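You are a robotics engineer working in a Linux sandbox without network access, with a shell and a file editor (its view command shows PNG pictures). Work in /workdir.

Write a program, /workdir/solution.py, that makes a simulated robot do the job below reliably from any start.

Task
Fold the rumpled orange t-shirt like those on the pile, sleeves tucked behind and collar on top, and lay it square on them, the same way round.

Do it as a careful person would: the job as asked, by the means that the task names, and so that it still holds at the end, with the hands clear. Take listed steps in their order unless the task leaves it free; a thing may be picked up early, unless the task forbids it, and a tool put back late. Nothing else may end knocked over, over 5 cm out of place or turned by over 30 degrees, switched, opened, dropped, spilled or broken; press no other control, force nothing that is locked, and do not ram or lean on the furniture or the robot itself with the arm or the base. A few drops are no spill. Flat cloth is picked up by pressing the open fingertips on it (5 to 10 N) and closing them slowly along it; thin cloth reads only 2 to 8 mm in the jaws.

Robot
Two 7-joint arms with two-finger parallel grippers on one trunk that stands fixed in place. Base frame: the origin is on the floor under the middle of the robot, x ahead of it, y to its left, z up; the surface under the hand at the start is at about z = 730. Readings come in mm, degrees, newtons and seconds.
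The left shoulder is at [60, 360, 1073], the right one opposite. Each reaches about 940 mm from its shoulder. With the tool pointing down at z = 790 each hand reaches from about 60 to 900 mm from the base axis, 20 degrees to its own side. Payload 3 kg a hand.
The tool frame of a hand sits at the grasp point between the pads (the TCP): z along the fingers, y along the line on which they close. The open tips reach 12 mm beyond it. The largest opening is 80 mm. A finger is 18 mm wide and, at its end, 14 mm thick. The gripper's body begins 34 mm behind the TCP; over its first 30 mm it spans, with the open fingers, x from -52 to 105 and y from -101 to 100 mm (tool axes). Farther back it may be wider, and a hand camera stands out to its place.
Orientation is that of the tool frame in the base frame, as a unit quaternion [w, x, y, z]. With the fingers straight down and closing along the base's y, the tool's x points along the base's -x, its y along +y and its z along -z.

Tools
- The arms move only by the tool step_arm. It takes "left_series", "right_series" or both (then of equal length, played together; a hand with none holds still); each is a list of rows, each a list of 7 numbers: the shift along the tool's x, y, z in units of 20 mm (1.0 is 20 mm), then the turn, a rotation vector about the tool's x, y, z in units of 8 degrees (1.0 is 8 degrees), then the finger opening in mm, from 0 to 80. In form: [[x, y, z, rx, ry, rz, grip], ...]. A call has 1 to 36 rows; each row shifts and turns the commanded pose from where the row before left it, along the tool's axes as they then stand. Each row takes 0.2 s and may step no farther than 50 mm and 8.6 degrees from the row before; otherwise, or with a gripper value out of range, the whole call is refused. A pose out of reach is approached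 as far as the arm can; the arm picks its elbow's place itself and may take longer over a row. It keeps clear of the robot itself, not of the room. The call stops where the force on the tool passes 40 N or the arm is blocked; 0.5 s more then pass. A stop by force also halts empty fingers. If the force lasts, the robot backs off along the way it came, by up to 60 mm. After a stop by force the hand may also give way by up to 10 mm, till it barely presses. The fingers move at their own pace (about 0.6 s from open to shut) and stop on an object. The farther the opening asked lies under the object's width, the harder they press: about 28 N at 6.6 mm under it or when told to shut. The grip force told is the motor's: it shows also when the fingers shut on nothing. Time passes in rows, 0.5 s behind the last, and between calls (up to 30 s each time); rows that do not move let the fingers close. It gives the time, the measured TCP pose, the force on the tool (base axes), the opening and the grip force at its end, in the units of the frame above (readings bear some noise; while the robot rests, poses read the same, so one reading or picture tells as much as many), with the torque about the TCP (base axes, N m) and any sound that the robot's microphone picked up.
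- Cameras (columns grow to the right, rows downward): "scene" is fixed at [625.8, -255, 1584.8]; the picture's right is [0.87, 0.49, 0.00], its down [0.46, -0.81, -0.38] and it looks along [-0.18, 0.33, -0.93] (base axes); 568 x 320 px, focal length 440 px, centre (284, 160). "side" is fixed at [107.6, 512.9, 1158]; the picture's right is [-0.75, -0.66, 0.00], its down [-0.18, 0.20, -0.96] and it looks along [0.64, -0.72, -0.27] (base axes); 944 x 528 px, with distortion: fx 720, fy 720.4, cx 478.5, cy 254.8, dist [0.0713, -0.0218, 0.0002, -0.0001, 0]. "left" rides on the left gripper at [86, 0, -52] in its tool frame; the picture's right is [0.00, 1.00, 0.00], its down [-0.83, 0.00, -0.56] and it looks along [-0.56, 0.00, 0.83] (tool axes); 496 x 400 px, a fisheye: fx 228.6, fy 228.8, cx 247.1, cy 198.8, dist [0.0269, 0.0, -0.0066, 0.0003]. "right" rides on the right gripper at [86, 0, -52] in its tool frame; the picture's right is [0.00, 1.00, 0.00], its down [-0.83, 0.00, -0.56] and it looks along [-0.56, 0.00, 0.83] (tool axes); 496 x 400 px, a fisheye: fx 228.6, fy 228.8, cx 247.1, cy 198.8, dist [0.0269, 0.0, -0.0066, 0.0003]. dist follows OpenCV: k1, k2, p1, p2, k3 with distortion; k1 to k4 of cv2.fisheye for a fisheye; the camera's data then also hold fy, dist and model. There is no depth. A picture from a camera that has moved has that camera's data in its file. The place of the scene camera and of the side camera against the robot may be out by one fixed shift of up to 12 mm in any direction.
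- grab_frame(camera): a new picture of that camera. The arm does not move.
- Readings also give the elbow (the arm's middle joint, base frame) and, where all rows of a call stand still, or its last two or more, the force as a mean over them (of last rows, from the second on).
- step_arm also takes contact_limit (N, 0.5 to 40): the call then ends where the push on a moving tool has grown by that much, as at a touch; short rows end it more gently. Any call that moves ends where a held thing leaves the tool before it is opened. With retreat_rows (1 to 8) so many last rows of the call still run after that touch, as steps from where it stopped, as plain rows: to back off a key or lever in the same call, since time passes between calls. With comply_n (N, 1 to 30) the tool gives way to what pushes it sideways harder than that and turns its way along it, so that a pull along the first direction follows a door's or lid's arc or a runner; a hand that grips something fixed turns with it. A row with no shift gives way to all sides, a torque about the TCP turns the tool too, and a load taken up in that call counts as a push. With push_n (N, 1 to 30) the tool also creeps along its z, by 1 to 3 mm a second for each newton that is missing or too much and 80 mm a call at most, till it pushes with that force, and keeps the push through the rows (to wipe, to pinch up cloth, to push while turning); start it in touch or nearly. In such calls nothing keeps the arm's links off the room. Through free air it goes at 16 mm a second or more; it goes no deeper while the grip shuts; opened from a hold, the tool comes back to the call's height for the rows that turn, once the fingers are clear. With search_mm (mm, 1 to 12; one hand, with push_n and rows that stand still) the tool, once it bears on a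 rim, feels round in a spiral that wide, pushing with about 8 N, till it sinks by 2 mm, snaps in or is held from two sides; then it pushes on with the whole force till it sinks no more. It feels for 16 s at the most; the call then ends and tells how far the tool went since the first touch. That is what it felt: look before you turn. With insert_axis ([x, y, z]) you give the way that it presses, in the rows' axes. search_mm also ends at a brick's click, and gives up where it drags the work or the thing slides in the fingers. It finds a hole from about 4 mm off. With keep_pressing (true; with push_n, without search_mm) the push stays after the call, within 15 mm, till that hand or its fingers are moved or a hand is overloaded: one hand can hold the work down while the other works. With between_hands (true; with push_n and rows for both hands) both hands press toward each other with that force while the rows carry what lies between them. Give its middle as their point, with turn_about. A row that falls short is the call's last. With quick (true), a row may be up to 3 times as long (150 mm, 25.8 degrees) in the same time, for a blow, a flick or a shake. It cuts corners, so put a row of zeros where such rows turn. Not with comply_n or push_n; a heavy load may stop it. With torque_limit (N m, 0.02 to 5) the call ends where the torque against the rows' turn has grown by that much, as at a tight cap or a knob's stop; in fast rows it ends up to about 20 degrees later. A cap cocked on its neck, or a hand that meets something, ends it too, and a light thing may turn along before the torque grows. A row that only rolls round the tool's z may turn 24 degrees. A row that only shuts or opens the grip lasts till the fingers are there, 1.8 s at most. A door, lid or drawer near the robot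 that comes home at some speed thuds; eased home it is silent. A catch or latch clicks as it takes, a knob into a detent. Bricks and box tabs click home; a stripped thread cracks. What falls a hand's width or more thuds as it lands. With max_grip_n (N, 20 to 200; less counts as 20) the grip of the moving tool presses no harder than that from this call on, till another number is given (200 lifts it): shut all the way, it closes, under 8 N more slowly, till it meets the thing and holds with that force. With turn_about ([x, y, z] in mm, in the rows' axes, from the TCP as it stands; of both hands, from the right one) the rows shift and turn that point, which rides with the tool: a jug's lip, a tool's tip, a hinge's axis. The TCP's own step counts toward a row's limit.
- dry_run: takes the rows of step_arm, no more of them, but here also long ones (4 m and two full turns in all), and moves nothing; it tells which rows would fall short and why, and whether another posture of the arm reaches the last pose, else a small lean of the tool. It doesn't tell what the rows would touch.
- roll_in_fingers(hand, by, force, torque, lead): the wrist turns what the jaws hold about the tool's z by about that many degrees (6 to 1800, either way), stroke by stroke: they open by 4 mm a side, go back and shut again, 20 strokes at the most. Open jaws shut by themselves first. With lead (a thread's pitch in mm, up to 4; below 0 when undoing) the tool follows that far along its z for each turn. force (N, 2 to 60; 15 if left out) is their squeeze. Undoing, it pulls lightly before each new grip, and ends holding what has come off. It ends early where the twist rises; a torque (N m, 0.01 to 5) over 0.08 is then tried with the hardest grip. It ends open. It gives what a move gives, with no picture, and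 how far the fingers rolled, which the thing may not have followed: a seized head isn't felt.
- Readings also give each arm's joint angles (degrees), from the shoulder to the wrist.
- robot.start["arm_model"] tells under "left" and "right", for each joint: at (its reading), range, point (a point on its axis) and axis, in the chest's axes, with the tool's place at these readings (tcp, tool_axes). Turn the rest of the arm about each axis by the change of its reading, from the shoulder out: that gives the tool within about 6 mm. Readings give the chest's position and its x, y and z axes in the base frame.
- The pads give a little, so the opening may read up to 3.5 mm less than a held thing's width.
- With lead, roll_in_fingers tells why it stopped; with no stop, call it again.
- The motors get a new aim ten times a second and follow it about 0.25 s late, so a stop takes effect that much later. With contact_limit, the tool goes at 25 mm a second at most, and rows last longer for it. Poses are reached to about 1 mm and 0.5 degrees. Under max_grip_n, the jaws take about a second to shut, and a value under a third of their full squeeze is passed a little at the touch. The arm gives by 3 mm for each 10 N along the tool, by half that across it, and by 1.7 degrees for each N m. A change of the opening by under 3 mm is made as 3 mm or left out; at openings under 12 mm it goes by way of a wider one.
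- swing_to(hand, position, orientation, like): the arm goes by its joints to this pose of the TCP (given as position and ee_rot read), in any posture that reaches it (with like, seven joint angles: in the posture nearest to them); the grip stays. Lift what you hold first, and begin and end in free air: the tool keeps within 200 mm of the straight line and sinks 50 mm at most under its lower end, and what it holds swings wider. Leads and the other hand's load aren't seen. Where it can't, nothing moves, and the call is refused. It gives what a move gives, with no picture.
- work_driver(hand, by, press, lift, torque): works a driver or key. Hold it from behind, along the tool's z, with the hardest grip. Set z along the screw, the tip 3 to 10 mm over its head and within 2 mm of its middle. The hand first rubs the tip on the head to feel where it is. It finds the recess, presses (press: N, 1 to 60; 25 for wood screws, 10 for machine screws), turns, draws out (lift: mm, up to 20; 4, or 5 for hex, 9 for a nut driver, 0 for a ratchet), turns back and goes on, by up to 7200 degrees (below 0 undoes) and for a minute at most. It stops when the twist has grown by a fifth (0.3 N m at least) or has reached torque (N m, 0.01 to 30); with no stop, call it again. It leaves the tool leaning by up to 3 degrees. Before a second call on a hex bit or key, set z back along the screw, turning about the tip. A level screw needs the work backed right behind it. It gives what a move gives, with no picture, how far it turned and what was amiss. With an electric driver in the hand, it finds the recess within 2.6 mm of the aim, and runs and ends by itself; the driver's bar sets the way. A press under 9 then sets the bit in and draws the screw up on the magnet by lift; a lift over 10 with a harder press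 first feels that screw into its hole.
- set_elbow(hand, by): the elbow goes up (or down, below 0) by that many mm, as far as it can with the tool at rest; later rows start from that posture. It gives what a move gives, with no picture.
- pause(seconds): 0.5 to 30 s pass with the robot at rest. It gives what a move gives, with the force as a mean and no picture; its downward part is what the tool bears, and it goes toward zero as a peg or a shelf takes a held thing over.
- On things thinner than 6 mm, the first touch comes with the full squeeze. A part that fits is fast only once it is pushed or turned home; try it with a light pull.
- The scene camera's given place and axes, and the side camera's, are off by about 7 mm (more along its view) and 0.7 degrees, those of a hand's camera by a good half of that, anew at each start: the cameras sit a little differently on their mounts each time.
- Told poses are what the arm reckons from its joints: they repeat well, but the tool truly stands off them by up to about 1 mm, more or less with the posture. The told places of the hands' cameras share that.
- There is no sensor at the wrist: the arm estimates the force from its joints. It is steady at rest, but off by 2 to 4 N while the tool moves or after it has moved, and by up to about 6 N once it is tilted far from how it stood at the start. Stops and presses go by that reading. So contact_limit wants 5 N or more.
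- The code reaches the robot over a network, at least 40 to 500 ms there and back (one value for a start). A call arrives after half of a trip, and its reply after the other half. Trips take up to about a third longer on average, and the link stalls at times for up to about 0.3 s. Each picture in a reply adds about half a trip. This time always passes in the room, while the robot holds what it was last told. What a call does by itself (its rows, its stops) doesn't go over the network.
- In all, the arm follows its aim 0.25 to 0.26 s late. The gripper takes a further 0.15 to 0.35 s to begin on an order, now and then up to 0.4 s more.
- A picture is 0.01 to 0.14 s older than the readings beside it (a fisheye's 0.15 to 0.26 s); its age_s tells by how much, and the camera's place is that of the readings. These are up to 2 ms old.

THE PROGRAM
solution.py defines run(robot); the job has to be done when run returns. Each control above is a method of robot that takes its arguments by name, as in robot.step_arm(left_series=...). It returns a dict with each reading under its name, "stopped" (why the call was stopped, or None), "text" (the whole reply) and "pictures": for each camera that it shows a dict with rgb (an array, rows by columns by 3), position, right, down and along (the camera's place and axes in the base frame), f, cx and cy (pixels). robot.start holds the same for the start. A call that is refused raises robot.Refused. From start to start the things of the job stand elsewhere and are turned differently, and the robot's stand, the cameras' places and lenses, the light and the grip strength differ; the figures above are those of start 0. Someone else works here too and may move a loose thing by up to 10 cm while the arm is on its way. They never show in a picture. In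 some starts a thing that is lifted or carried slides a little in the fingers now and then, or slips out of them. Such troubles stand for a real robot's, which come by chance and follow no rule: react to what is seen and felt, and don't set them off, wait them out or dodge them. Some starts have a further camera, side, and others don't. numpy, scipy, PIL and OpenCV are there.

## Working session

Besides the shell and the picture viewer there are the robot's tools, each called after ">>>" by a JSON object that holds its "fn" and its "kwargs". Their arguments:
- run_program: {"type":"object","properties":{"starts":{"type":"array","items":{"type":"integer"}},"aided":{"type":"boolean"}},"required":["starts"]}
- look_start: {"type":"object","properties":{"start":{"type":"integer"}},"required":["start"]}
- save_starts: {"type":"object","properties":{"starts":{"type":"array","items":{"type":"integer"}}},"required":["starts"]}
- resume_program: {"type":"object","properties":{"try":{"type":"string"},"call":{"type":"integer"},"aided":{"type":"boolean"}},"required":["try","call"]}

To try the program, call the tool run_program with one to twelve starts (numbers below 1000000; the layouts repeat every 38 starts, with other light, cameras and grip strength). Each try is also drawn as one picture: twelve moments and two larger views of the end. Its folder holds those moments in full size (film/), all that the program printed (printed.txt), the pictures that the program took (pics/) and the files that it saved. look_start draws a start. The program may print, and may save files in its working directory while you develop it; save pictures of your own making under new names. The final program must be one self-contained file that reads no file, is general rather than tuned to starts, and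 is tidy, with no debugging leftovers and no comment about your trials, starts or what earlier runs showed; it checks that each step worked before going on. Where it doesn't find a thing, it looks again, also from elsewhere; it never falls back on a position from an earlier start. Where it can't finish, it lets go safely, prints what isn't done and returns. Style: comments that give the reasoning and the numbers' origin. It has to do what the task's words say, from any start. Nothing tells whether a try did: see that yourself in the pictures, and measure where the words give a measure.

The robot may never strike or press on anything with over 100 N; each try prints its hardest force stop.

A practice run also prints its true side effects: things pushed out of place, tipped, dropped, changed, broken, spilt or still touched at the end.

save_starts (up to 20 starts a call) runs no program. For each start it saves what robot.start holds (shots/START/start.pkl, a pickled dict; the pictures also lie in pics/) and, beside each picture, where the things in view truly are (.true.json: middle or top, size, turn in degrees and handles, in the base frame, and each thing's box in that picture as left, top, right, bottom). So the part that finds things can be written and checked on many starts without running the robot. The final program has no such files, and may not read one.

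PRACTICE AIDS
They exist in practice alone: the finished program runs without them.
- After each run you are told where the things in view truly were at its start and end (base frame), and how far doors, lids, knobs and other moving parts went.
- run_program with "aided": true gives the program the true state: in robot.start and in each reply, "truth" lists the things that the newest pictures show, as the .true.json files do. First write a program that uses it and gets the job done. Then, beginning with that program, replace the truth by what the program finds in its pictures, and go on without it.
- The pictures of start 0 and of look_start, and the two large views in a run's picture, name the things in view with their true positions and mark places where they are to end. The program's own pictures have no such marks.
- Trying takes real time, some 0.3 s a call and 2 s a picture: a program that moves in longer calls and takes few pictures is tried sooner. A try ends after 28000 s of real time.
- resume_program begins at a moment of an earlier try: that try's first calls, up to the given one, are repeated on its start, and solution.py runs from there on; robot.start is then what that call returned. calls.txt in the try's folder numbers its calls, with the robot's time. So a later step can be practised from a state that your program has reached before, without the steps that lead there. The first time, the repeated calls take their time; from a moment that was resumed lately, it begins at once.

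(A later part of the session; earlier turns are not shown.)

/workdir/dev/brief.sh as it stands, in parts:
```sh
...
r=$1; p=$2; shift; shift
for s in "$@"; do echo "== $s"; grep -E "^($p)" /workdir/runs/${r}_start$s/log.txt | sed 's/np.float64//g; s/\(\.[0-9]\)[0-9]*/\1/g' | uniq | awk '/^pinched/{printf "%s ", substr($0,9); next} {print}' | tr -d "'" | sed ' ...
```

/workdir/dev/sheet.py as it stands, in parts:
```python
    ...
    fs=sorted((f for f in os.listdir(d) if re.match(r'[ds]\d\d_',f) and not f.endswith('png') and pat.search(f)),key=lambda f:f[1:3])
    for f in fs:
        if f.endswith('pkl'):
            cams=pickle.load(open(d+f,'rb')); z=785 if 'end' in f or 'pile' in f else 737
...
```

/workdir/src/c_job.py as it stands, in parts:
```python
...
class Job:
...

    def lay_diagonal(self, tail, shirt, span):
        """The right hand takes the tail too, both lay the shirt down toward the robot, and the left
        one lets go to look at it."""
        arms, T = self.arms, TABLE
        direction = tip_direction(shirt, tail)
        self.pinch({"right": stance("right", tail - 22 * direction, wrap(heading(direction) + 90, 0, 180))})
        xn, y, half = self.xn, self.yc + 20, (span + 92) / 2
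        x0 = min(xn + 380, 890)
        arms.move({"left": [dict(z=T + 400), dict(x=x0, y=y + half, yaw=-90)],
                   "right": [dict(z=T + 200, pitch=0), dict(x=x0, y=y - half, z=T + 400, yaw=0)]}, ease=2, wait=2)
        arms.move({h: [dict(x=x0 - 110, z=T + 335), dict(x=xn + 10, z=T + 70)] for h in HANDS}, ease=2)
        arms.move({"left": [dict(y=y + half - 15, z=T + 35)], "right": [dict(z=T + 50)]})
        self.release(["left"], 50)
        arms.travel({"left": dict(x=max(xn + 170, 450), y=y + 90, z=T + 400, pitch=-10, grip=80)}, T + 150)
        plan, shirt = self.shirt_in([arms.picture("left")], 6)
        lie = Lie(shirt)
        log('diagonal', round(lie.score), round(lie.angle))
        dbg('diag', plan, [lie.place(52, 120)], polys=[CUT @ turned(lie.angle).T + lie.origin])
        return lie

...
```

>>> {"fn": "run_program", "kwargs": {"starts": [0,6,11,14,32,25,22,30,33,5,12,19], "aided": true}}

```text
start 0: the program ran to its end; ended at 734 s after 284 calls; force stops 0; side effects: shirt is still touched; picture: runs/028_start0/film.png
truly, at the start (base frame, mm): orange t-shirt middle [641.0, -54.0, 756.0], its own corners (two of the hem, then the upper outer ends) [[585.0, -73.0, 736.0], [614.0, -28.0, 732.0], [649.0, -88.0, 731.0], [650.0, 91.0, 737.0]], the middle of its top edge [684.0, -19.0, 732.0], 20% lying open; folded orange t-shirt middle [686.0, -355.0, 761.0], turned -89.0 degrees; folded orange t-shirt middle [684.0, -363.0, 740.0], turned -92.0 degrees
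truly, at the end (base frame, mm): orange t-shirt middle [511.0, 167.0, 736.0], its own corners (two of the hem, then the upper outer ends) [[365.0, -46.0, 755.0], [645.0, -70.0, 740.0], [740.0, 316.0, 731.0], [511.0, 273.0, 740.0]], the middle of its top edge [457.0, 374.0, 732.0], 72% lying open; folded orange t-shirt middle [680.0, -350.0, 761.0], turned -88.0 degrees; folded orange t-shirt middle [683.0, -353.0, 740.0], turned -88.0 degrees
Setback: a pinch caught nothing
EXC KeyError('opened')

start 6: the program ran to its end; ended at 430 s after 152 calls; force stops 1, the hardest at 57 N; side effects: none; picture: runs/028_start6/film.png
truly, at the start (base frame, mm): orange t-shirt middle [441.0, -205.0, 756.0], its own corners (two of the hem, then the upper outer ends) [[393.0, -241.0, 736.0], [407.0, -189.0, 732.0], [458.0, -235.0, 731.0], [403.0, -63.0, 737.0]], the middle of its top edge [470.0, -158.0, 732.0], 21% lying open; folded orange t-shirt middle [484.0, -540.0, 761.0], turned -80.0 degrees; folded orange t-shirt middle [486.0, -541.0, 740.0], turned -83.0 degrees
truly, at the end (base frame, mm): orange t-shirt middle [315.0, 177.0, 741.0], its own corners (two of the hem, then the upper outer ends) [[343.0, 103.0, 733.0], [223.0, -85.0, 732.0], [511.0, 75.0, 731.0], [255.0, 379.0, 752.0]], the middle of its top edge [423.0, 338.0, 732.0], 59% lying open
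Setback: a move fell short: stopped in row 2 (left hand): the force on the tool passed its limit at
EXC KeyError('enough')

start 11: the program ran to its end; ended at 463 s after 220 calls; force stops 0; side effects: none; picture: runs/028_start11/film.png
truly, at the start (base frame, mm): orange t-shirt middle [741.0, 81.0, 756.0], its own corners (two of the hem, then the upper outer ends) [[696.0, 42.0, 736.0], [706.0, 94.0, 732.0], [761.0, 52.0, 731.0], [693.0, 219.0, 737.0]], the middle of its top edge [767.0, 130.0, 732.0], 20% lying open; folded orange t-shirt middle [801.0, -301.0, 761.0], turned -118.0 degrees; folded orange t-shirt middle [795.0, -303.0, 740.0], turned -121.0 degrees
truly, at the end (base frame, mm): orange t-shirt middle [727.0, 380.0, 754.0], its own corners (two of the hem, then the upper outer ends) [[791.0, 449.0, 753.0], [800.0, 287.0, 735.0], [753.0, 323.0, 742.0], [756.0, 442.0, 767.0]], the middle of its top edge [806.0, 442.0, 763.0], 23% lying open; folded orange t-shirt middle [797.0, -287.0, 761.0], turned -119.0 degrees; folded orange t-shirt middle [804.0, -288.0, 740.0], turned -119.0 degrees
Setback: the shirt does not lie neatly on the pile: it is not smooth
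Setback: a move fell short: out of reach
Not done: the shirt does not lie folded on the pile.

start 14: the program ran to its end; ended at 571 s after 258 calls; force stops 0; side effects: none; picture: runs/028_start14/film.png
truly, at the start (base frame, mm): orange t-shirt middle [551.0, -117.0, 756.0], its own corners (two of the hem, then the upper outer ends) [[496.0, -138.0, 736.0], [524.0, -92.0, 732.0], [560.0, -151.0, 731.0], [555.0, 29.0, 737.0]], the middle of its top edge [593.0, -80.0, 732.0], 20% lying open; folded orange t-shirt middle [490.0, -420.0, 761.0], turned -98.0 degrees; folded orange t-shirt middle [486.0, -435.0, 740.0], turned -101.0 degrees; wash basket middle [795.0, 410.0, 795.0], turned -90.0 degrees
truly, at the end (base frame, mm): orange t-shirt middle [369.0, 174.0, 744.0], its own corners (two of the hem, then the upper outer ends) [[429.0, 271.0, 749.0], [338.0, 316.0, 771.0], [560.0, 296.0, 732.0], [279.0, -56.0, 737.0]], the middle of its top edge [458.0, 38.0, 732.0], 48% lying open
Setback: the shirt does not lie neatly on the pile: it reaches past the pile's edges
EXC KeyError('enough')

start 32: the program ran to its end; ended at 672 s after 285 calls; force stops 0; side effects: none; picture: runs/028_start32/film.png
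truly, at the start (base frame, mm): orange t-shirt middle [623.0, -114.0, 756.0], its own corners (two of the hem, then the upper outer ends) [[574.0, -148.0, 736.0], [590.0, -96.0, 732.0], [640.0, -145.0, 731.0], [592.0, 29.0, 737.0]], the middle of its top edge [655.0, -68.0, 732.0], 20% lying open; folded orange t-shirt middle [718.0, -432.0, 761.0], turned -117.0 degrees; folded orange t-shirt middle [713.0, -433.0, 740.0], turned -120.0 degrees
truly, at the end (base frame, mm): orange t-shirt middle [493.0, 173.0, 737.0], its own corners (two of the hem, then the upper outer ends) [[722.0, 23.0, 732.0], [659.0, 344.0, 732.0], [413.0, 386.0, 752.0], [414.0, -40.0, 731.0]], the middle of its top edge [479.0, 180.0, 732.0], 65% lying open
Setback: the shirt does not lie neatly on the pile: it lies askew
EXC KeyError('enough')

start 25: the program ran to its end; ended at 628 s after 274 calls; force stops 0; side effects: none; picture: runs/028_start25/film.png
truly, at the start (base frame, mm): orange t-shirt middle [467.0, -2.0, 756.0], its own corners (two of the hem, then the upper outer ends) [[425.0, -45.0, 736.0], [431.0, 9.0, 732.0], [489.0, -28.0, 731.0], [407.0, 132.0, 737.0]], the middle of its top edge [488.0, 50.0, 732.0], 20% lying open; folded orange t-shirt middle [459.0, -276.0, 761.0], turned -118.0 degrees; folded orange t-shirt middle [454.0, -278.0, 740.0], turned -121.0 degrees
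truly, at the end (base frame, mm): orange t-shirt middle [345.0, 229.0, 739.0], its own corners (two of the hem, then the upper outer ends) [[479.0, 304.0, 746.0], [293.0, 441.0, 744.0], [539.0, 333.0, 731.0], [314.0, -20.0, 731.0]], the middle of its top edge [430.0, 76.0, 738.0], 51% lying open
Setback: the shirt does not lie neatly on the pile: its collar is out of place
EXC KeyError('enough')

start 22: the program ran to its end; ended at 657 s after 302 calls; force stops 1, the hardest at 40 N; side effects: none; picture: runs/028_start22/film.png
truly, at the start (base frame, mm): orange t-shirt middle [662.0, 72.0, 756.0], its own corners (two of the hem, then the upper outer ends) [[604.0, 57.0, 736.0], [636.0, 100.0, 732.0], [667.0, 38.0, 731.0], [680.0, 217.0, 737.0]], the middle of its top edge [707.0, 105.0, 732.0], 21% lying open; folded orange t-shirt middle [746.0, -331.0, 761.0], turned -117.0 degrees; folded orange t-shirt middle [741.0, -333.0, 740.0], turned -119.0 degrees
truly, at the end (base frame, mm): orange t-shirt middle [522.0, 222.0, 739.0], its own corners (two of the hem, then the upper outer ends) [[438.0, -31.0, 752.0], [607.0, 156.0, 759.0], [433.0, 369.0, 754.0], [722.0, 107.0, 732.0]], the middle of its top edge [629.0, 371.0, 732.0], 57% lying open
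Setback: the shirt does not lie neatly on the pile: its collar is out of place
EXC KeyError('enough')

start 30: the program ran to its end; ended at 484 s after 220 calls; force stops 1, the hardest at 40 N; side effects: none; picture: runs/028_start30/film.png
truly, at the start (base frame, mm): orange t-shirt middle [625.0, 17.0, 756.0], its own corners (two of the hem, then the upper outer ends) [[570.0, -7.0, 736.0], [596.0, 40.0, 732.0], [635.0, -16.0, 731.0], [621.0, 163.0, 737.0]], the middle of its top edge [664.0, 56.0, 732.0], 20% lying open; folded orange t-shirt middle [763.0, -345.0, 761.0], turned -92.0 degrees; folded orange t-shirt middle [760.0, -355.0, 740.0], turned -95.0 degrees
truly, at the end (base frame, mm): orange t-shirt middle [603.0, 117.0, 769.0], its own corners (two of the hem, then the upper outer ends) [[619.0, 192.0, 731.0], [639.0, 141.0, 732.0], [623.0, 107.0, 731.0], [642.0, 148.0, 738.0]], the middle of its top edge [650.0, 89.0, 732.0], 14% lying open; folded orange t-shirt middle [747.0, -346.0, 761.0], turned -87.0 degrees; folded orange t-shirt middle [755.0, -348.0, 740.0], turned -89.0 degrees
Setback: a pinch caught nothing
Setback: a pinch caught nothing
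Not done: the shirt does not lie folded on the pile.

start 33: the program ran to its end; ended at 664 s after 291 calls; force stops 1, the hardest at 40 N; side effects: shirt is still touched; picture: runs/028_start33/film.png
truly, at the start (base frame, mm): orange t-shirt middle [648.0, -56.0, 756.0], its own corners (two of the hem, then the upper outer ends) [[589.0, -62.0, 736.0], [628.0, -25.0, 732.0], [648.0, -91.0, 731.0], [689.0, 84.0, 737.0]], the middle of its top edge [698.0, -31.0, 732.0], 20% lying open; folded orange t-shirt middle [749.0, -349.0, 761.0], turned -119.0 degrees; folded orange t-shirt middle [744.0, -351.0, 740.0], turned -122.0 degrees
truly, at the end (base frame, mm): orange t-shirt middle [559.0, 177.0, 735.0], its own corners (two of the hem, then the upper outer ends) [[427.0, -52.0, 738.0], [707.0, -65.0, 732.0], [788.0, 312.0, 732.0], [562.0, 296.0, 744.0]], the middle of its top edge [513.0, 389.0, 732.0], 78% lying open; folded orange t-shirt middle [742.0, -334.0, 761.0], turned -117.0 degrees; folded orange t-shirt middle [748.0, -337.0, 740.0], turned -117.0 degrees
Setback: the shirt does not lie neatly on the pile: its collar is out of place
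EXC KeyError('opened')

start 5: the program ran to its end; ended at 680 s after 296 calls; force stops 0; side effects: shirt is still touched; picture: runs/028_start5/film.png
truly, at the start (base frame, mm): orange t-shirt middle [621.0, -206.0, 756.0], its own corners (two of the hem, then the upper outer ends) [[569.0, -237.0, 736.0], [589.0, -187.0, 732.0], [635.0, -238.0, 731.0], [599.0, -62.0, 737.0]], the middle of its top edge [655.0, -163.0, 732.0], 20% lying open; folded orange t-shirt middle [625.0, -501.0, 761.0], turned -85.0 degrees; folded orange t-shirt middle [628.0, -506.0, 740.0], turned -88.0 degrees
truly, at the end (base frame, mm): orange t-shirt middle [540.0, 162.0, 736.0], its own corners (two of the hem, then the upper outer ends) [[447.0, -46.0, 743.0], [630.0, -42.0, 737.0], [772.0, 296.0, 734.0], [548.0, 250.0, 742.0]], the middle of its top edge [497.0, 374.0, 732.0], 68% lying open
Setback: the shirt does not lie neatly on the pile: it is not smooth
EXC KeyError('opened')

start 12: the program ran to its end; ended at 616 s after 275 calls; force stops 0; side effects: shirt is still touched; picture: runs/028_start12/film.png
truly, at the start (base frame, mm): orange t-shirt middle [574.0, -166.0, 756.0], its own corners (two of the hem, then the upper outer ends) [[522.0, -196.0, 736.0], [542.0, -146.0, 732.0], [588.0, -198.0, 731.0], [554.0, -22.0, 737.0]], the middle of its top edge [609.0, -123.0, 732.0], 20% lying open
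truly, at the end (base frame, mm): orange t-shirt middle [503.0, 162.0, 736.0], its own corners (two of the hem, then the upper outer ends) [[638.0, -69.0, 732.0], [370.0, -77.0, 740.0], [522.0, 269.0, 740.0], [715.0, 286.0, 733.0]], the middle of its top edge [456.0, 374.0, 732.0], 78% lying open
Setback: the shirt does not lie neatly on the pile: it reaches past the pile's edges
EXC KeyError('opened')

start 19: the program ran to its end; ended at 717 s after 289 calls; force stops 0; side effects: none; picture: runs/028_start19/film.png
truly, at the start (base frame, mm): orange t-shirt middle [670.0, -47.0, 756.0], its own corners (two of the hem, then the upper outer ends) [[610.0, -46.0, 736.0], [654.0, -14.0, 732.0], [665.0, -82.0, 731.0], [729.0, 86.0, 737.0]], the middle of its top edge [722.0, -29.0, 732.0], 20% lying open; folded orange t-shirt middle [733.0, -364.0, 761.0], turned -78.0 degrees; folded orange t-shirt middle [735.0, -365.0, 740.0], turned -80.0 degrees
truly, at the end (base frame, mm): orange t-shirt middle [509.0, 195.0, 737.0], its own corners (two of the hem, then the upper outer ends) [[733.0, 27.0, 733.0], [714.0, 358.0, 732.0], [432.0, 374.0, 776.0], [418.0, -52.0, 735.0]], the middle of its top edge [518.0, 199.0, 736.0], 67% lying open
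Setback: the shirt does not lie neatly on the pile: it reaches past the pile's edges
EXC KeyError('enough')
```

```bash
cd /workdir; for s in 0 6 11 14 32 25 22 30 33 5 12 19; do echo == $s; grep -E '^(variant|stack|TROUBLE|folded)' runs/028_start$s/log.txt | cut -c1-150; done; python3 dev/sheet.py 028 all 'd\d\d_(end)' 6 170 0.9
```

```text
== 0
variant far W
folded [478. 118.] 88.6 length 482 widths [201, 201, 207, 209, 205, 207, 213] widest 111
folded [481. 196.] 85.8 length 255 widths [216, 220, 220, 218, 219, 219, 219] widest 112
folded [480. 196.] 85.9 length 254 widths [214, 220, 218, 216, 216, 220, 220] widest 112
variant carry inset 11 half 96 free 209 skew -8
stack over [23. 12.] neck [103.   8.] angle -0.7 misfit 3.5 worst 0.94
variant again half 96 mid 1 0 start -140 free 215 skew 2
TROUBLE a pinch caught nothing ['run', 'work', 'check_stack', 'lay_again', 'perform', 'act', 'pinch_abreast', 'pinch']
== 6
variant far H
TROUBLE a move fell short: stopped in row 2 (left hand): the force on the tool passed its limit at 57 N (the readings are from after the stop); the co
== 11
variant far W
folded [624. 182.] 88.5 length 466 widths [205, 207, 213, 211, 213, 215, 215] widest 112
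folded [627. 260.] 82.3 length 230 widths [221, 219, 221, 221, 220, 218, 216] widest 112
folded [627. 260.] 81.7 length 231 widths [218, 218, 221, 221, 219, 221, 219] widest 112
variant carry inset 17 half 92 free 189 skew -3
stack over [ 1. 16.] neck [112.  19.] angle 3.5 misfit 3.5 worst 0.84
variant again half 100 mid -2 18 start -119 free 202 skew 7
stack over [12. 10.] neck [95.  4.] angle -2.2 misfit 3.7 worst 0.77
variant again half 94 mid 0 3 start -128 free 195 skew 6
stack over [ 2. 13.] neck [96. -4.] angle -5.3 misfit 5.7 worst 0.95
TROUBLE the shirt does not lie neatly on the pile: it is not smooth ['run', 'work', 'check_stack']
TROUBLE a move fell short: out of reach ['run', 'work', 'find_shirt', 'set_aside', 'travel', 'move', '_play']
== 14
variant far H
folded [390. 122.] 92.5 length 473 widths [208, 205, 211, 213, 213, 218, 207] widest 109
folded [390. 121.] 95.6 length 237 widths [215, 218, 216, 215, 217, 218, 213] widest 110
folded [391. 122.] 96.2 length 237 widths [218, 218, 214, 216, 215, 217, 213] widest 110
variant carry inset 17 half 92 free 191 skew -1
stack over [1. 6.] neck [121.   1.] angle 0.2 misfit 2.4 worst 0.41
variant again half 99 mid 1 -4 start -113 free 206 skew 0
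stack over [11. 11.] neck [98.  1.] angle 1.1 misfit 3.9 worst 0.66
variant again half 91 mid 1 -4 start -122 free 192 skew 7
stack over [-0. 23.] neck [100.   1.] angle 1.0 misfit 3.0 worst 0.91
TROUBLE the shirt does not lie neatly on the pile: it reaches past the pile's edges ['run', 'work', 'check_stack']
== 32
variant far W
folded [525. 146.] 90.9 length 470 widths [203, 205, 209, 211, 211, 209, 213] widest 109
folded [519. 217.] 89.9 length 235 widths [211, 211, 213, 217, 217, 217, 217] widest 112
folded [519. 216.] 90.2 length 235 widths [211, 211, 213, 217, 217, 217, 221] widest 111
variant carry inset 11 half 94 free 191 skew -3
stack over [3. 7.] neck [113.  17.] angle 0.4 misfit 4.4 worst 0.78
variant again half 86 mid 2 9 start -121 free 206 skew 2
stack over [ 8. 13.] neck [100.   8.] angle -2.5 misfit 3.3 worst 0.55
variant again half 92 mid -1 3 start -124 free 196 skew 5
stack over [ 2. 14.] neck [103.  -5.] angle -7.1 misfit 2.5 worst 0.59
TROUBLE the shirt does not lie neatly on the pile: it lies askew ['run', 'work', 'check_stack']
== 25
variant far H
folded [387. 211.] 93.3 length 465 widths [201, 205, 210, 213, 211, 214, 219] widest 112
folded [390. 113.] 96.8 length 229 widths [221, 221, 225, 222, 220, 220, 219] widest 113
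folded [390. 114.] 97.3 length 231 widths [220, 222, 225, 222, 220, 219, 218] widest 113
variant carry inset 11 half 99 free 186 skew 4
stack over [ 3. 16.] neck [111.  13.] angle 3.4 misfit 4.3 worst 0.71
variant again half 91 mid 3 15 start -120 free 203 skew 2
stack over [ 6. 12.] neck [96. -2.] angle -0.3 misfit 3.4 worst 0.75
variant again half 98 mid 0 -4 start -123 free 191 skew 3
stack over [ 5. 15.] neck [89. -0.] angle -1.0 misfit 2.4 worst 1.03
TROUBLE the shirt does not lie neatly on the pile: its collar is out of place ['run', 'work', 'check_stack']
== 22
variant far W
folded [523. 148.] 90.4 length 475 widths [201, 201, 203, 207, 205, 205, 205] widest 106
folded [526. 220.] 89.0 length 241 widths [209, 211, 211, 211, 213, 211, 207] widest 106
folded [526. 219.] 88.0 length 242 widths [207, 209, 211, 211, 212, 209, 209] widest 106
variant carry inset 17 half 86 free 197 skew -7
stack over [9. 6.] neck [110.  18.] angle -0.3 misfit 2.0 worst 0.83
variant again half 85 mid 6 10 start -129 free 211 skew 3
stack over [16. 13.] neck [99.  1.] angle -3.2 misfit 3.4 worst 0.64
variant again half 92 mid -2 -8 start -132 free 203 skew 2
stack over [ 3. 16.] neck [96. 11.] angle -0.3 misfit 2.6 worst 0.71
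TROUBLE the shirt does not lie neatly on the pile: its collar is out of place ['run', 'work', 'check_stack']
== 30
variant far H
folded [524. 137.] 87.9 length 469 widths [215, 229, 231, 224, 221, 221, 221] widest 118
folded [524. 213.] 81.3 length 238 widths [211, 225, 223, 220, 226, 228, 233] widest 118
folded [524. 213.] 80.3 length 239 widths [204, 223, 223, 221, 227, 229, 231] widest 119
variant carry inset 17 half 85 free 192 skew -11
stack over [ 6. 26.] neck [117.  -8.] angle -5.5 misfit 3.9 worst 1.05
variant again half 94 mid 20 -6 start -116 free 205 skew 2
stack over [15. 19.] neck [86. -8.] angle -0.6 misfit 6.6 worst 1.18
variant again half 96 mid 7 -10 start -118 free 177 skew 11
TROUBLE a pinch caught nothing ['run', 'work', 'check_stack', 'lay_again', 'perform', 'act', 'pinch_abreast', 'pinch']
stack over [-4.  2.] neck [104.  22.] angle 6.0 misfit 4.6 worst 0.99
variant again half 49 mid -3 2 start -94 free 170 skew 0
TROUBLE a pinch caught nothing ['run', 'work', 'check_stack', 'lay_again', 'perform', 'act', 'pinch_abreast', 'pinch']
== 33
variant far W
folded [528. 142.] 90.2 length 475 widths [203, 203, 209, 209, 207, 209, 209] widest 106
folded [530. 224.] 87.5 length 242 widths [191, 205, 209, 210, 211, 211, 212] widest 108
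folded [529. 225.] 87.7 length 243 widths [191, 208, 209, 209, 211, 213, 213] widest 108
variant carry inset 11 half 84 free 196 skew -11
stack over [15.  6.] neck [106.   6.] angle -3.3 misfit 2.0 worst 0.59
variant again half 92 mid 8 4 start -129 free 207 skew 5
stack over [13.  7.] neck [97. 13.] angle 0.6 misfit 2.6 worst 0.69
variant again half 81 mid -3 5 start -132 free 201 skew 6
stack over [ 8. 14.] neck [99.  4.] angle -3.6 misfit 1.7 worst 0.61
TROUBLE the shirt does not lie neatly on the pile: its collar is out of place ['run', 'work', 'check_stack']
== 5
variant far H
folded [527. 142.] 88.3 length 471 widths [203, 208, 205, 209, 211, 213, 209] widest 108
folded [532. 212.] 88.0 length 241 widths [223, 223, 225, 225, 223, 217, 211] widest 116
folded [532. 212.] 88.3 length 242 widths [223, 225, 227, 225, 223, 217, 211] widest 116
variant carry inset 11 half 100 free 192 skew -5
stack over [-1. 17.] neck [108.  20.] angle 1.7 misfit 7.0 worst 1.17
variant again half 98 mid 4 17 start -115 free 194 skew 5
stack over [-2. 16.] neck [103.   9.] angle -1.2 misfit 4.9 worst 0.82
variant again half 89 mid 0 2 start -117 free 192 skew 4
stack over [-2. 13.] neck [98.  6.] angle -2.9 misfit 4.5 worst 0.75
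TROUBLE the shirt does not lie neatly on the pile: it is not smooth ['run', 'work', 'check_stack']
== 12
variant far W
folded [467. 128.] 91.0 length 483 widths [205, 205, 209, 209, 209, 203, 207] widest 106
folded [463. 186.] 91.9 length 241 widths [217, 214, 213, 211, 211, 209, 211] widest 109
folded [463. 186.] 92.1 length 240 widths [217, 213, 213, 211, 211, 211, 211] widest 109
variant carry inset 17 half 92 free 202 skew 0
stack over [13. 15.] neck [105.  12.] angle 1.0 misfit 1.6 worst 0.61
variant again half 90 mid -2 0 start -130 free 207 skew 0
stack over [14. 33.] neck [93. -6.] angle -6.7 misfit 2.4 worst 1.34
variant again half 90 mid -1 -11 start -132 free 198 skew 0
stack over [ 3. 31.] neck [99. -2.] angle -5.2 misfit 1.8 worst 1.26
TROUBLE the shirt does not lie neatly on the pile: it reaches past the pile's edges ['run', 'work', 'check_stack']
== 19
variant far H
folded [539. 149.] 92.8 length 466 widths [209, 215, 225, 217, 217, 219, 209] widest 116
folded [548. 221.] 103.4 length 236 widths [219, 221, 213, 211, 213, 217, 227] widest 120
folded [548. 221.] 103.2 length 235 widths [220, 221, 212, 210, 213, 217, 225] widest 121
variant carry inset 17 half 93 free 191 skew 10
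stack over [ 5. 20.] neck [113.  34.] angle 13.5 misfit 3.0 worst 1.53
variant again half 93 mid -8 16 start -114 free 199 skew 0
stack over [ 1. 18.] neck [103.  23.] angle 7.3 misfit 3.8 worst 1.04
variant again half 90 mid 2 10 start -116 free 192 skew 2
stack over [ 1. 24.] neck [98.  5.] angle 2.5 misfit 3.7 worst 0.97
TROUBLE the shirt does not lie neatly on the pile: it reaches past the pile's edges ['run', 'work', 'check_stack']
```

View /workdir/view/a.jpg

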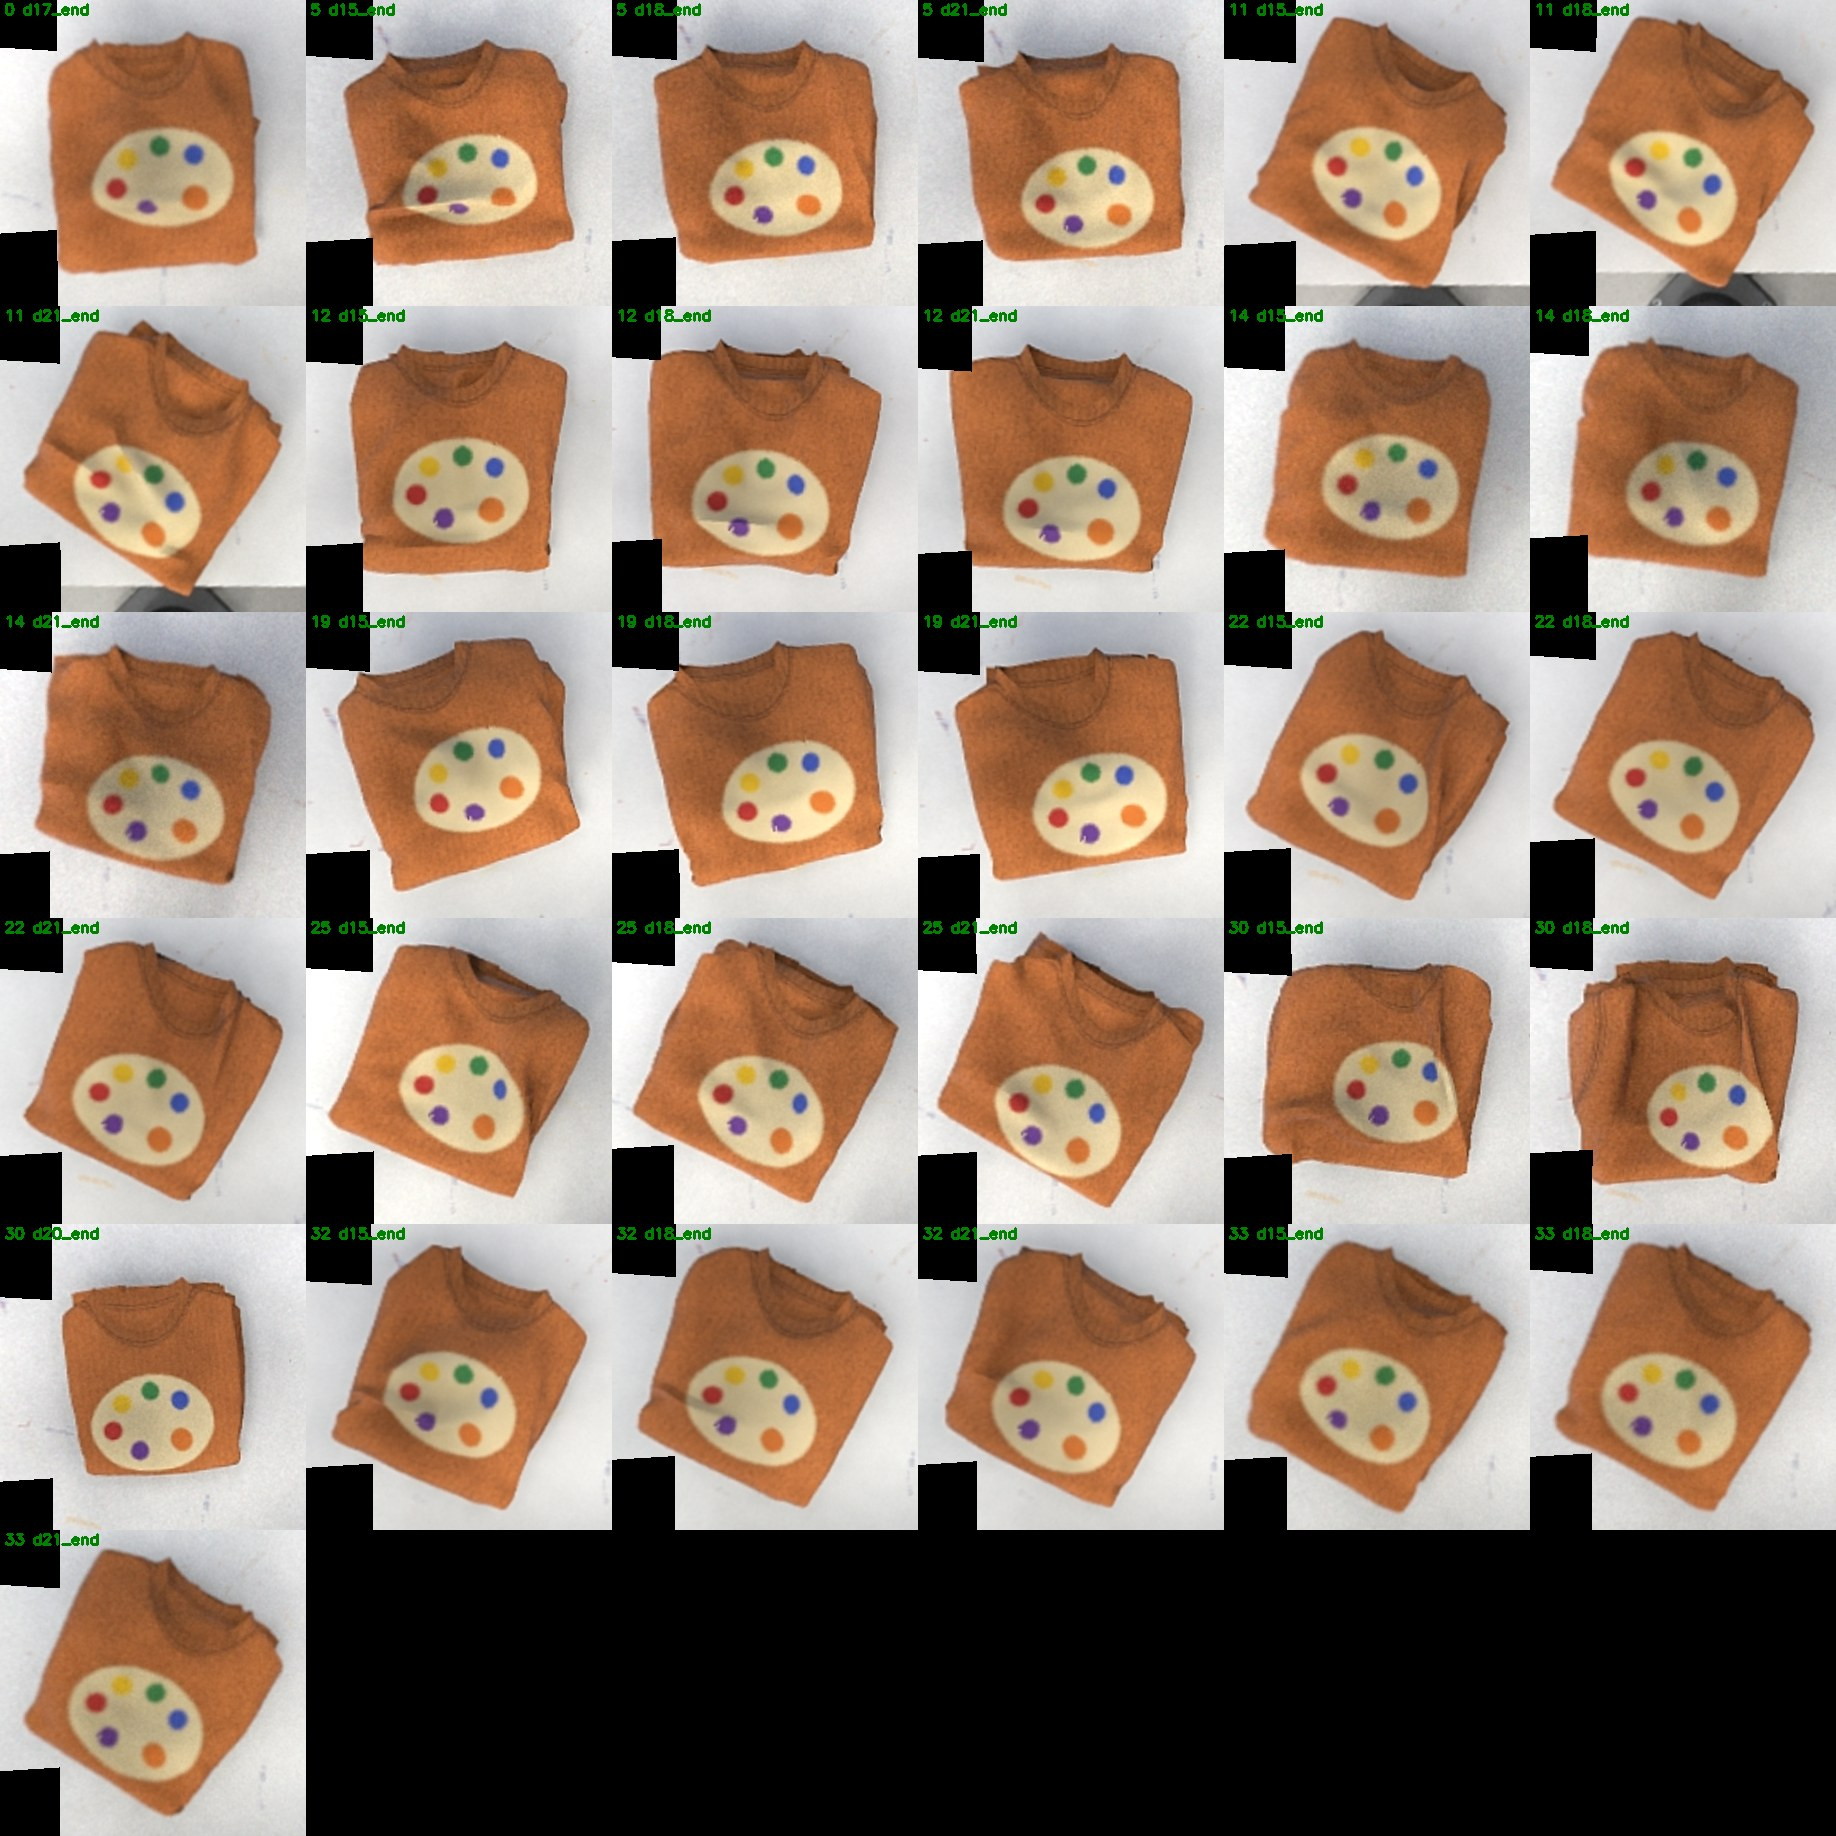

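```bash
cd /workdir; python3 dev/first.py 028 | cut -c1-150; for s in 0 30; do echo == $s; grep -A22 'variant again' runs/028_start$s/log.txt | grep -E 'step|pinched|again' | cut -c1-220 | sed 's/q\[[^]]*\]//g' | tail -18; done
```

```text
0 corners [[-139,-101,24],[89,-110,-5],[88,105,3],[-128,114,21]] top 36 hem [[36,112,-14],[43,-69,2]] neck [107,9,2]  W inset 11 half 96 free 209 skew
5 corners [[-115,-108,22],[97,-98,2],[78,136,12],[-123,119,12]] top 36 hem [[79,102,9],[72,-85,11]] neck [110,27,2]  H inset 11 half 100 free 192 skew
5 corners [[-121,-102,13],[84,-121,2],[93,121,20],[-109,117,10]] top 32 hem [[98,112,-21],[79,-99,5]] neck [113,7,2]  again half 98 mid 4 17 start -11
5 corners [[-120,-100,18],[90,-121,-11],[121,111,-2],[-94,118,6]] top 29 hem [[121,107,-13],[100,-81,8]] neck [113,5,2]  again half 89 mid 0 2 start -
11 corners [[-110,-111,20],[89,-101,1],[98,123,24],[-118,112,20]] top 40 hem [[81,91,11],[68,-77,13]] neck [115,26,2]  W inset 17 half 92 free 189 ske
11 corners [[-123,-112,23],[80,-115,-1],[83,119,17],[-121,108,18]] top 39 hem [[91,71,5],[78,-84,12]] neck [107,7,4]  again half 100 mid -2 18 start -
11 corners [[-122,-111,18],[98,-113,-10],[124,84,2],[-104,109,18]] top 39 hem [[111,42,9],[88,-84,18]] neck [114,4,20]  again half 94 mid 0 3 start -1
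12 corners [[-122,-103,28],[89,-116,19],[91,108,12],[-128,105,16]] top 36 hem [[67,84,6],[66,-81,6]] neck [109,8,2]  W inset 17 half 92 free 202 skew 
12 corners [[-135,-92,21],[67,-134,-5],[87,117,4],[-123,111,12]] top 35 hem [[86,84,12],[64,-107,1]] neck [104,-12,2]  again half 90 mid -2 0 start -1
12 corners [[-122,-96,19],[77,-136,-4],[102,116,-4],[-111,110,9]] top 39 hem [[95,76,11],[87,-99,3]] neck [111,-10,2]  again half 90 mid -1 -11 start 
14 corners [[-110,-108,24],[113,-100,8],[110,92,13],[-110,103,12]] top 45 hem [[80,63,6],[88,-80,2]] neck [120,3,2]  H inset 17 half 92 free 191 skew 
14 corners [[-127,-111,20],[87,-116,16],[91,96,14],[-118,108,25]] top 46 hem [[84,77,13],[88,-85,2]] neck [106,3,4]  again half 99 mid 1 -4 start -113
14 corners [[-116,-111,19],[98,-124,-11],[108,128,-5],[-88,107,13]] top 42 hem [[108,120,-13],[112,-92,-1]] neck [113,1,5]  again half 91 mid 1 -4 sta
19 corners [[-97,-110,21],[119,-101,2],[95,122,10],[-120,103,17]] top 35 hem [[92,90,8],[85,-102,1]] neck [119,36,0]  H inset 17 half 93 free 191 skew
19 corners [[-114,-99,18],[105,-116,5],[88,124,13],[-108,119,13]] top 34 hem [[106,65,11],[89,-109,-9]] neck [119,25,4]  again half 93 mid -8 16 start
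19 corners [[-120,-98,17],[89,-133,3],[130,74,10],[-105,109,19]] top 33 hem [[122,42,8],[95,-112,-15]] neck [114,8,12]  again half 90 mid 2 10 start -
22 corners [[-128,-90,21],[94,-91,9],[111,93,11],[-123,115,18]] top 40 hem [[56,88,15],[78,-57,4]] neck [112,22,2]  W inset 17 half 86 free 197 skew -
22 corners [[-138,-97,19],[78,-117,6],[94,88,18],[-124,106,9]] top 37 hem [[75,76,19],[84,-71,2]] neck [105,2,2]  again half 85 mid 6 10 start -129 fr
22 corners [[-125,-99,12],[95,-110,4],[98,101,8],[-123,97,14]] top 35 hem [[96,68,7],[105,-61,2]] neck [110,19,11]  again half 92 mid -2 -8 start -132
25 corners [[-116,-108,19],[95,-98,26],[78,119,33],[-127,111,8]] top 42 hem [[72,97,14],[87,-58,8]] neck [97,13,6]  H inset 11 half 99 free 186 skew 4
25 corners [[-128,-111,12],[93,-117,8],[99,107,0],[-122,112,19]] top 37 hem [[96,97,3],[98,-72,4]] neck [99,1,14]  again half 91 mid 3 15 start -120 f
25 corners [[-130,-108,15],[106,-114,14],[120,105,-5],[-109,113,10]] top 41 hem [[117,89,10],[95,-74,9]] neck [98,1,19]  again half 98 mid 0 -4 start 
30 corners [[-127,-89,12],[87,-115,3],[101,111,10],[-101,139,7]] top 39 hem [[54,72,8],[86,-59,2]] neck [107,3,5]  H inset 17 half 85 free 192 skew -1
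30 corners [[-142,-96,19],[68,-128,-4],[88,117,-1],[-132,111,10]] top 47 hem [[69,98,5],[80,-86,16]] neck [85,5,7]  again half 94 mid 20 -6 start -116
30 corners [[66,425,-31],[16,276,-31],[-98,405,-31],[-105,313,-23]] top 70 hem [[8,438,-40],[22,385,-39]] neck [28,332,-39]  again half 96 mid 7 -10 s
32 corners [[-119,-98,23],[96,-105,8],[116,87,26],[-120,107,24]] top 38 hem [[85,76,10],[50,-51,19]] neck [114,14,2]  W inset 11 half 94 free 191 skew
32 corners [[-131,-95,12],[74,-118,9],[90,113,0],[-122,108,13]] top 37 hem [[86,59,8],[51,-52,21]] neck [104,7,2]  again half 86 mid 2 9 start -121 fr
32 corners [[-124,-98,18],[68,-123,0],[106,111,0],[-105,111,8]] top 42 hem [[101,49,8],[66,-61,27]] neck [106,-4,6]  again half 92 mid -1 3 start -124
33 corners [[-133,-90,23],[83,-106,13],[98,104,14],[-118,107,17]] top 39 hem [[72,63,8],[58,-72,2]] neck [99,3,2]  W inset 11 half 84 free 196 skew -1
33 corners [[-132,-96,18],[87,-104,14],[85,120,11],[-125,96,19]] top 37 hem [[89,52,9],[89,-65,2]] neck [106,14,3]  again half 92 mid 8 4 start -129 f
33 corners [[-123,-91,16],[72,-122,-2],[96,115,15],[-104,109,16]] top 36 hem [[103,38,3],[95,-46,2]] neck [108,-2,4]  again half 81 mid -3 5 start -13
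== 0
variant again half 96 mid 1 0 start -140 free 215 skew 2
#155 [3019s t=387.6] step 16  | l [476,-110,986] F[0,-2,0] w48.2  | r [490,-521,984] F[2,1,0] w47.9  
PERFORM lay_again 28 {(0.5, 0.5): inf}
#159 [3032s t=394.1] step 4  | l [476,-220,866] F[-3,-2,-1] w48.2  | r [489,-413,866] F[0,1,1] w47.9  
#160 [3036s t=395.4] step 2  | l [476,-221,830] F[0,-2,-1] w48.2  | r [490,-413,831] F[-1,-1,1] w47.9  
#161 [3056s t=397.5] step 6  | l [476,-222,791] F[-1,-1,8] w48.2  | r [490,-413,787] F[1,1,2] w47.9  
#162 [3186s t=403.8] step 6 {'push_n': 7.0} | l [475,-222,784] F[-4,1,7] w2.6  | r [488,-408,770] F[-1,-2,3] w3.3  
#163 [3210s t=405.1] step 2  | l [476,-220,784] F[-3,-2,3] w2.6  | r [489,-408,769] F[0,-1,2] w3.3  
pinched {'left': 2.6, 'right': 3.3}
#164 [3242s t=407.1] step 3  | l [476,-220,805] F[0,-2,-2] w59.7  | r [490,-412,807] F[1,0,0] w60.4  
#165 [3267s t=408.7] step 4  | l [477,-221,791] F[-1,0,9] w59.4  | r [489,-412,787] F[2,-1,3] w60.4  
#166 [3413s t=415.7] step 6 {'push_n': 7.0} | l [475,-227,754] F[-3,-1,6] w0.0  | r [489,-403,754] F[1,0,3] w0.0  
#167 [3438s t=416.9] step 2  | l [475,-227,754] F[-3,-1,6] w0.0  | r [489,-403,754] F[1,0,2] w0.0  
pinched {'left': 0.0, 'right': 0.0}
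#168 [3472s t=418.7] step 4  | l [477,-220,804] F[1,-1,-2] w71.6  | r [490,-412,806] F[0,0,0] w72.3  
#169 [3500s t=420.4] step 4  | l [476,-221,790] F[-1,-1,5] w71.6  | r [490,-412,787] F[1,0,2] w72.3  
#170 [3552s t=423.3] step 6 {'push_n': 7.0} | l [475,-222,779] F[0,-1,0] w0.0  | r [489,-410,777] F[1,-1,1] w0.0  
pinched {'left': 0.0, 'right': 0.0}
== 30
variant again half 49 mid -3 2 start -94 free 170 skew 0
#180 [3458s t=402.7] step 15  | l [558,-82,985] F[-1,1,-1] w48.2  | r [562,-401,986] F[-1,-1,-1] w47.9  
PERFORM lay_again 28 {(0.5, 0.5): inf}
#184 [3472s t=409.3] step 4  | l [558,-193,866] F[-1,0,2] w48.2  | r [562,-293,866] F[1,0,1] w47.9  
#185 [3474s t=410.4] step 2  | l [557,-194,831] F[0,2,1] w48.2  | r [562,-292,831] F[0,0,1] w47.9  
#186 [3479s t=412.4] step 6  | l [557,-193,785] F[-1,2,0] w48.2  | r [561,-292,786] F[1,0,1] w47.9  
#187 [3488s t=415.0] step 6 {'push_n': 7.0} | l [557,-194,780] F[-1,2,4] w0.0  | r [561,-290,780] F[-3,-3,6] w0.0  
pinched {'left': 0.0, 'right': 0.0}
#188 [3492s t=416.3] step 3  | l [557,-193,806] F[0,1,0] w60.1  | r [562,-292,806] F[1,-1,-1] w60.4  
#189 [3495s t=417.9] step 4  | l [557,-193,785] F[-1,1,1] w60.1  | r [562,-292,787] F[-1,0,0] w60.4  
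#190 [3504s t=420.5] step 6 {'push_n': 7.0} | l [557,-194,780] F[-1,1,5] w0.0  | r [562,-290,781] F[-3,-2,6] w0.0  
pinched {'left': 0.0, 'right': 0.0}
#191 [3509s t=421.9] step 3  | l [556,-193,805] F[0,1,1] w71.9  | r [562,-291,806] F[0,0,0] w72.3  
#192 [3513s t=423.4] step 4  | l [558,-194,786] F[1,1,1] w71.9  | r [562,-292,787] F[-1,1,1] w72.3  
#193 [3521s t=425.7] step 6 {'push_n': 7.0} | l [556,-195,782] F[-1,3,4] w0.0  | r [560,-290,783] F[0,1,1] w0.0  stopped in row 5 (left hand): the force on the tool pass
#194 [3526s t=426.9] step 2  | l [556,-195,782] F[0,2,2] w0.0  | r [560,-290,783] F[-1,1,0] w0.0  
pinched {'left': 0.0, 'right': 0.0}
#195 [3532s t=428.8] step 3  | l [557,-193,807] F[0,2,1] w79.9  | r [562,-292,806] F[0,0,1] w79.9  
```

```bash
cd /workdir; for s in 0 6 11 14 32 25 22 30 33 5 12 19; do echo "== $s $(grep -E '^(tail|diagonal|again|TROUBLE|pinched|near)' runs/028_start$s/log.txt | sed 's/TROUBLE.*/\nTROUBLE/; s/pinched//; s/.left.: /L/; s/.right.: /R/; s/tail \[.*\]/t/; s/again \[\]/a0/; s/again \[ar.*/a1/; s/diagonal/d/; s/near.*/near/' | tr '\n' ' ' | sed 's/.*TROUBLE \(near\)/\1/' | cut -c1-420)"; done; grep -B6 -A3 TROUBLE runs/028_start6/log.txt | cut -c1-260 | head -14; grep -B5 'TROUBLE a move' runs/028_start11/log.txt | cut -c1-330
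```

```text
== 0 near  {R6.9} near near  {L5.3} t 179 a0  {L4.0} t 314  {R4.6} d 402 129 a1  {L4.0} t 379  {R5.0} d 566 -135  {L4.0} 
== 6 near  {L3.8} t 319  {R7.0} d 441 -96 a1  {L4.3} t 376  {R4.0} d 659 -136 a0  {L5.7} t 378  {R3.1} d 537 135 a0  {L7.0} t 354  {R5.8} d 383 -131 a1 
== 11 near  {R5.3}  TROUBLE 
== 14 near  {R2.5} near  {L7.6} t 204 a0  {L7.0} t 264  {R6.5} d 336 149 a0  {L7.4} t 303  {R3.4} d 495 -132 a0  {L3.2} t 275  {R7.4} d 376 135 a1 
== 32 near  {R4.9} near near  {L6.1} a0  {L7.0} a0  {L4.6} t 267  {R6.1} d 270 -127 a0  {L7.8} t 281  {R8.1} d 331 -145 a0 
== 25 near  {R5.9} near  {L7.0} t 292  {R7.0} d 294 -105 a0  {L4.8} t 288  {R7.3} d 268 111 a0  {L7.6} t 302  {R6.2} d 256 -170 a0  {L7.0} t 330  {R6.2} d 415 134 a1 
== 22 near  {R2.9} near near  {L6.8} t 229 a0  {L6.8} t 318  {R4.0} d 402 139 a1  {L4.3} t 365  {R5.4} d 543 -139 a1  {L3.6} t 328  {R2.9} d 601 -136 a1 
== 30 near  {L3.6} t 402  {R3.6} d 626 -134  {L5.9}  {L3.3, R3.3}  {L3.3, R2.3}  {R3.6}  {L5.0, R4.0}  {L3.3, R5.9}  {L5.0}  {L6.3, R4.0}  {L4.0, R2.6}  {R3.6}  {L5.0, R2.0}  {R0.0}  {R0.0}  TROUBLE  {L0.0, R0.0}  {L0.0, R0.0}  {L0.0, R0.0}  TROUBLE 
== 33 near  {R4.3} near near  {L6.2} t 349  {R4.2} d 298 -106 a0  {L6.4} t 367  {R4.8} d 518 135 a1  {L3.8} t 398  {R3.5} d 625 -135  {L3.6} 
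== 5 near  {R4.4} near near  {L4.2} t 235  {R3.5} d 294 162 a0  {L6.2} t 312  {R6.8} d 485 -132 a1  {L4.2} t 377  {R4.2} d 469 -143 a1  {L3.8} t 397  {R6.1} d 590 -137  {L3.6} 
== 12 near  {R7.9} near near  {L7.3} t 0 a0  {L4.4} t 379  {R3.3} d 579 135 a0  {L4.0} t 401  {R4.0} d 442 -135  {L4.4} 
== 19 near  {R5.4} near near  {L6.5} t 264  {R3.1} d 279 -81 a0  {L6.1} t 375  {R3.4} d 294 -146 a0  {L6.1} t 336  {R8.2} d 322 143 a0  {L3.7} t 333  {R6.8} d 323 -148 a0 
far right 469 273 169
#56 [1143s t=154.3] step 13  | l [586,244,874] F[1,0,0] w36.4 q[22,14,-10,139,-7,12,21] | r [503,-92,875] F[1,1,1] w36.4 q[10,15,21,134,-10,33,-53] 
#57 dry every row is in reach
PERFORM fold_far_side 36 {(0.0, 0.0): inf}
#58 [1148s t=156.1] step 3  | l [589,242,803] F[-1,2,21] w36.4 q[22,26,-9,138,-6,0,21] | r [502,-90,793] F[-1,0,0] w36.4 q[13,26,16,132,-18,24,-47] 
#59 [1152s t=157.3] step 6  | l [592,242,802] F[2,-2,3] w36.4 q[24,27,-11,138,-6,-2,22] | r [502,-90,790] F[1,0,0] w36.4 q[13,26,16,132,-18,23,-47] stopped in row 2 (left hand): the force on the tool passed its limit at 57 N (the readings are from after the st
TROUBLE a move fell short: stopped in row 2 (left hand): the force on the tool passed its limit at 57 N (the readings are from after the stop); the commanded pose is now the measured one ['run', 'work', 'fold_far_side', 'perform', 'act', 'pinch', 'move', '_pla
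#60 [1156s t=158.8] step 1  | l [590,242,803] F[-1,-1,1] w60.4 q[22,26,-9,138,-6,0,21] 
#61 [1160s t=163.0] step 16  | l [430,560,1130] F[1,1,1] w60.4 q[13,-31,-35,135,-18,72,-103] 
#62 [1163s t=165.1] swin 0 {'hand': 'left'} | l [431,560,1130] F[1,1,0] w60.4 q[-27,-25,-2,135,-1,69,-118] 
#188 [3181s t=398.2] step 20 {'push_n': 7.0} | r [721,-142,790] F[-2,4,7] w5.3 q[17,48,1,90,-1,42,-27] 
pinched {'right': 5.3}
#189 [3253s t=403.5] step 23  | r [710,304,1226] F[1,0,-2] w4.8 q[44,64,6,26,-8,21,-35]  right hand out of reach, approached as far as the arm can: row 22 (row 22: the arm is stretched; short by 38.0 mm and 3.0 degrees)
swing refused it found no way there; nothing moved
#190 [3270s t=405.0] step 22  | r [709,303,1225] F[2,1,-1] w4.8 q[46,69,0,27,-2,-2,-36]  right hand out of reach, approached as far as the arm can: row 3 (row 3: the arm is stretched; short by 2.0 mm and 9.0 degrees)
TROUBLE a move fell short: out of reach ['run', 'work', 'find_shirt', 'set_aside', 'travel', 'move', '_play']
```

```bash
cd /workdir; python3 - <<'E'
import re,subprocess
s=open('dev/sheet.py').read()
s=s.replace("    for f in fs:\n","    if len(sys.argv)>7: fs=fs[int(sys.argv[7]):]\n    while len(ims)%cols and len(sys.argv)>7: ims.append(ims[0]*0)\n    for f in fs:\n")
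open('dev/sheet.py','w').write(s)
E
python3 dev/sheet.py 028 14,19,25,32,22,6 'd\d\d_(heap|tail|again)' 9 300 0.36 2
```

```text
(no output)
```

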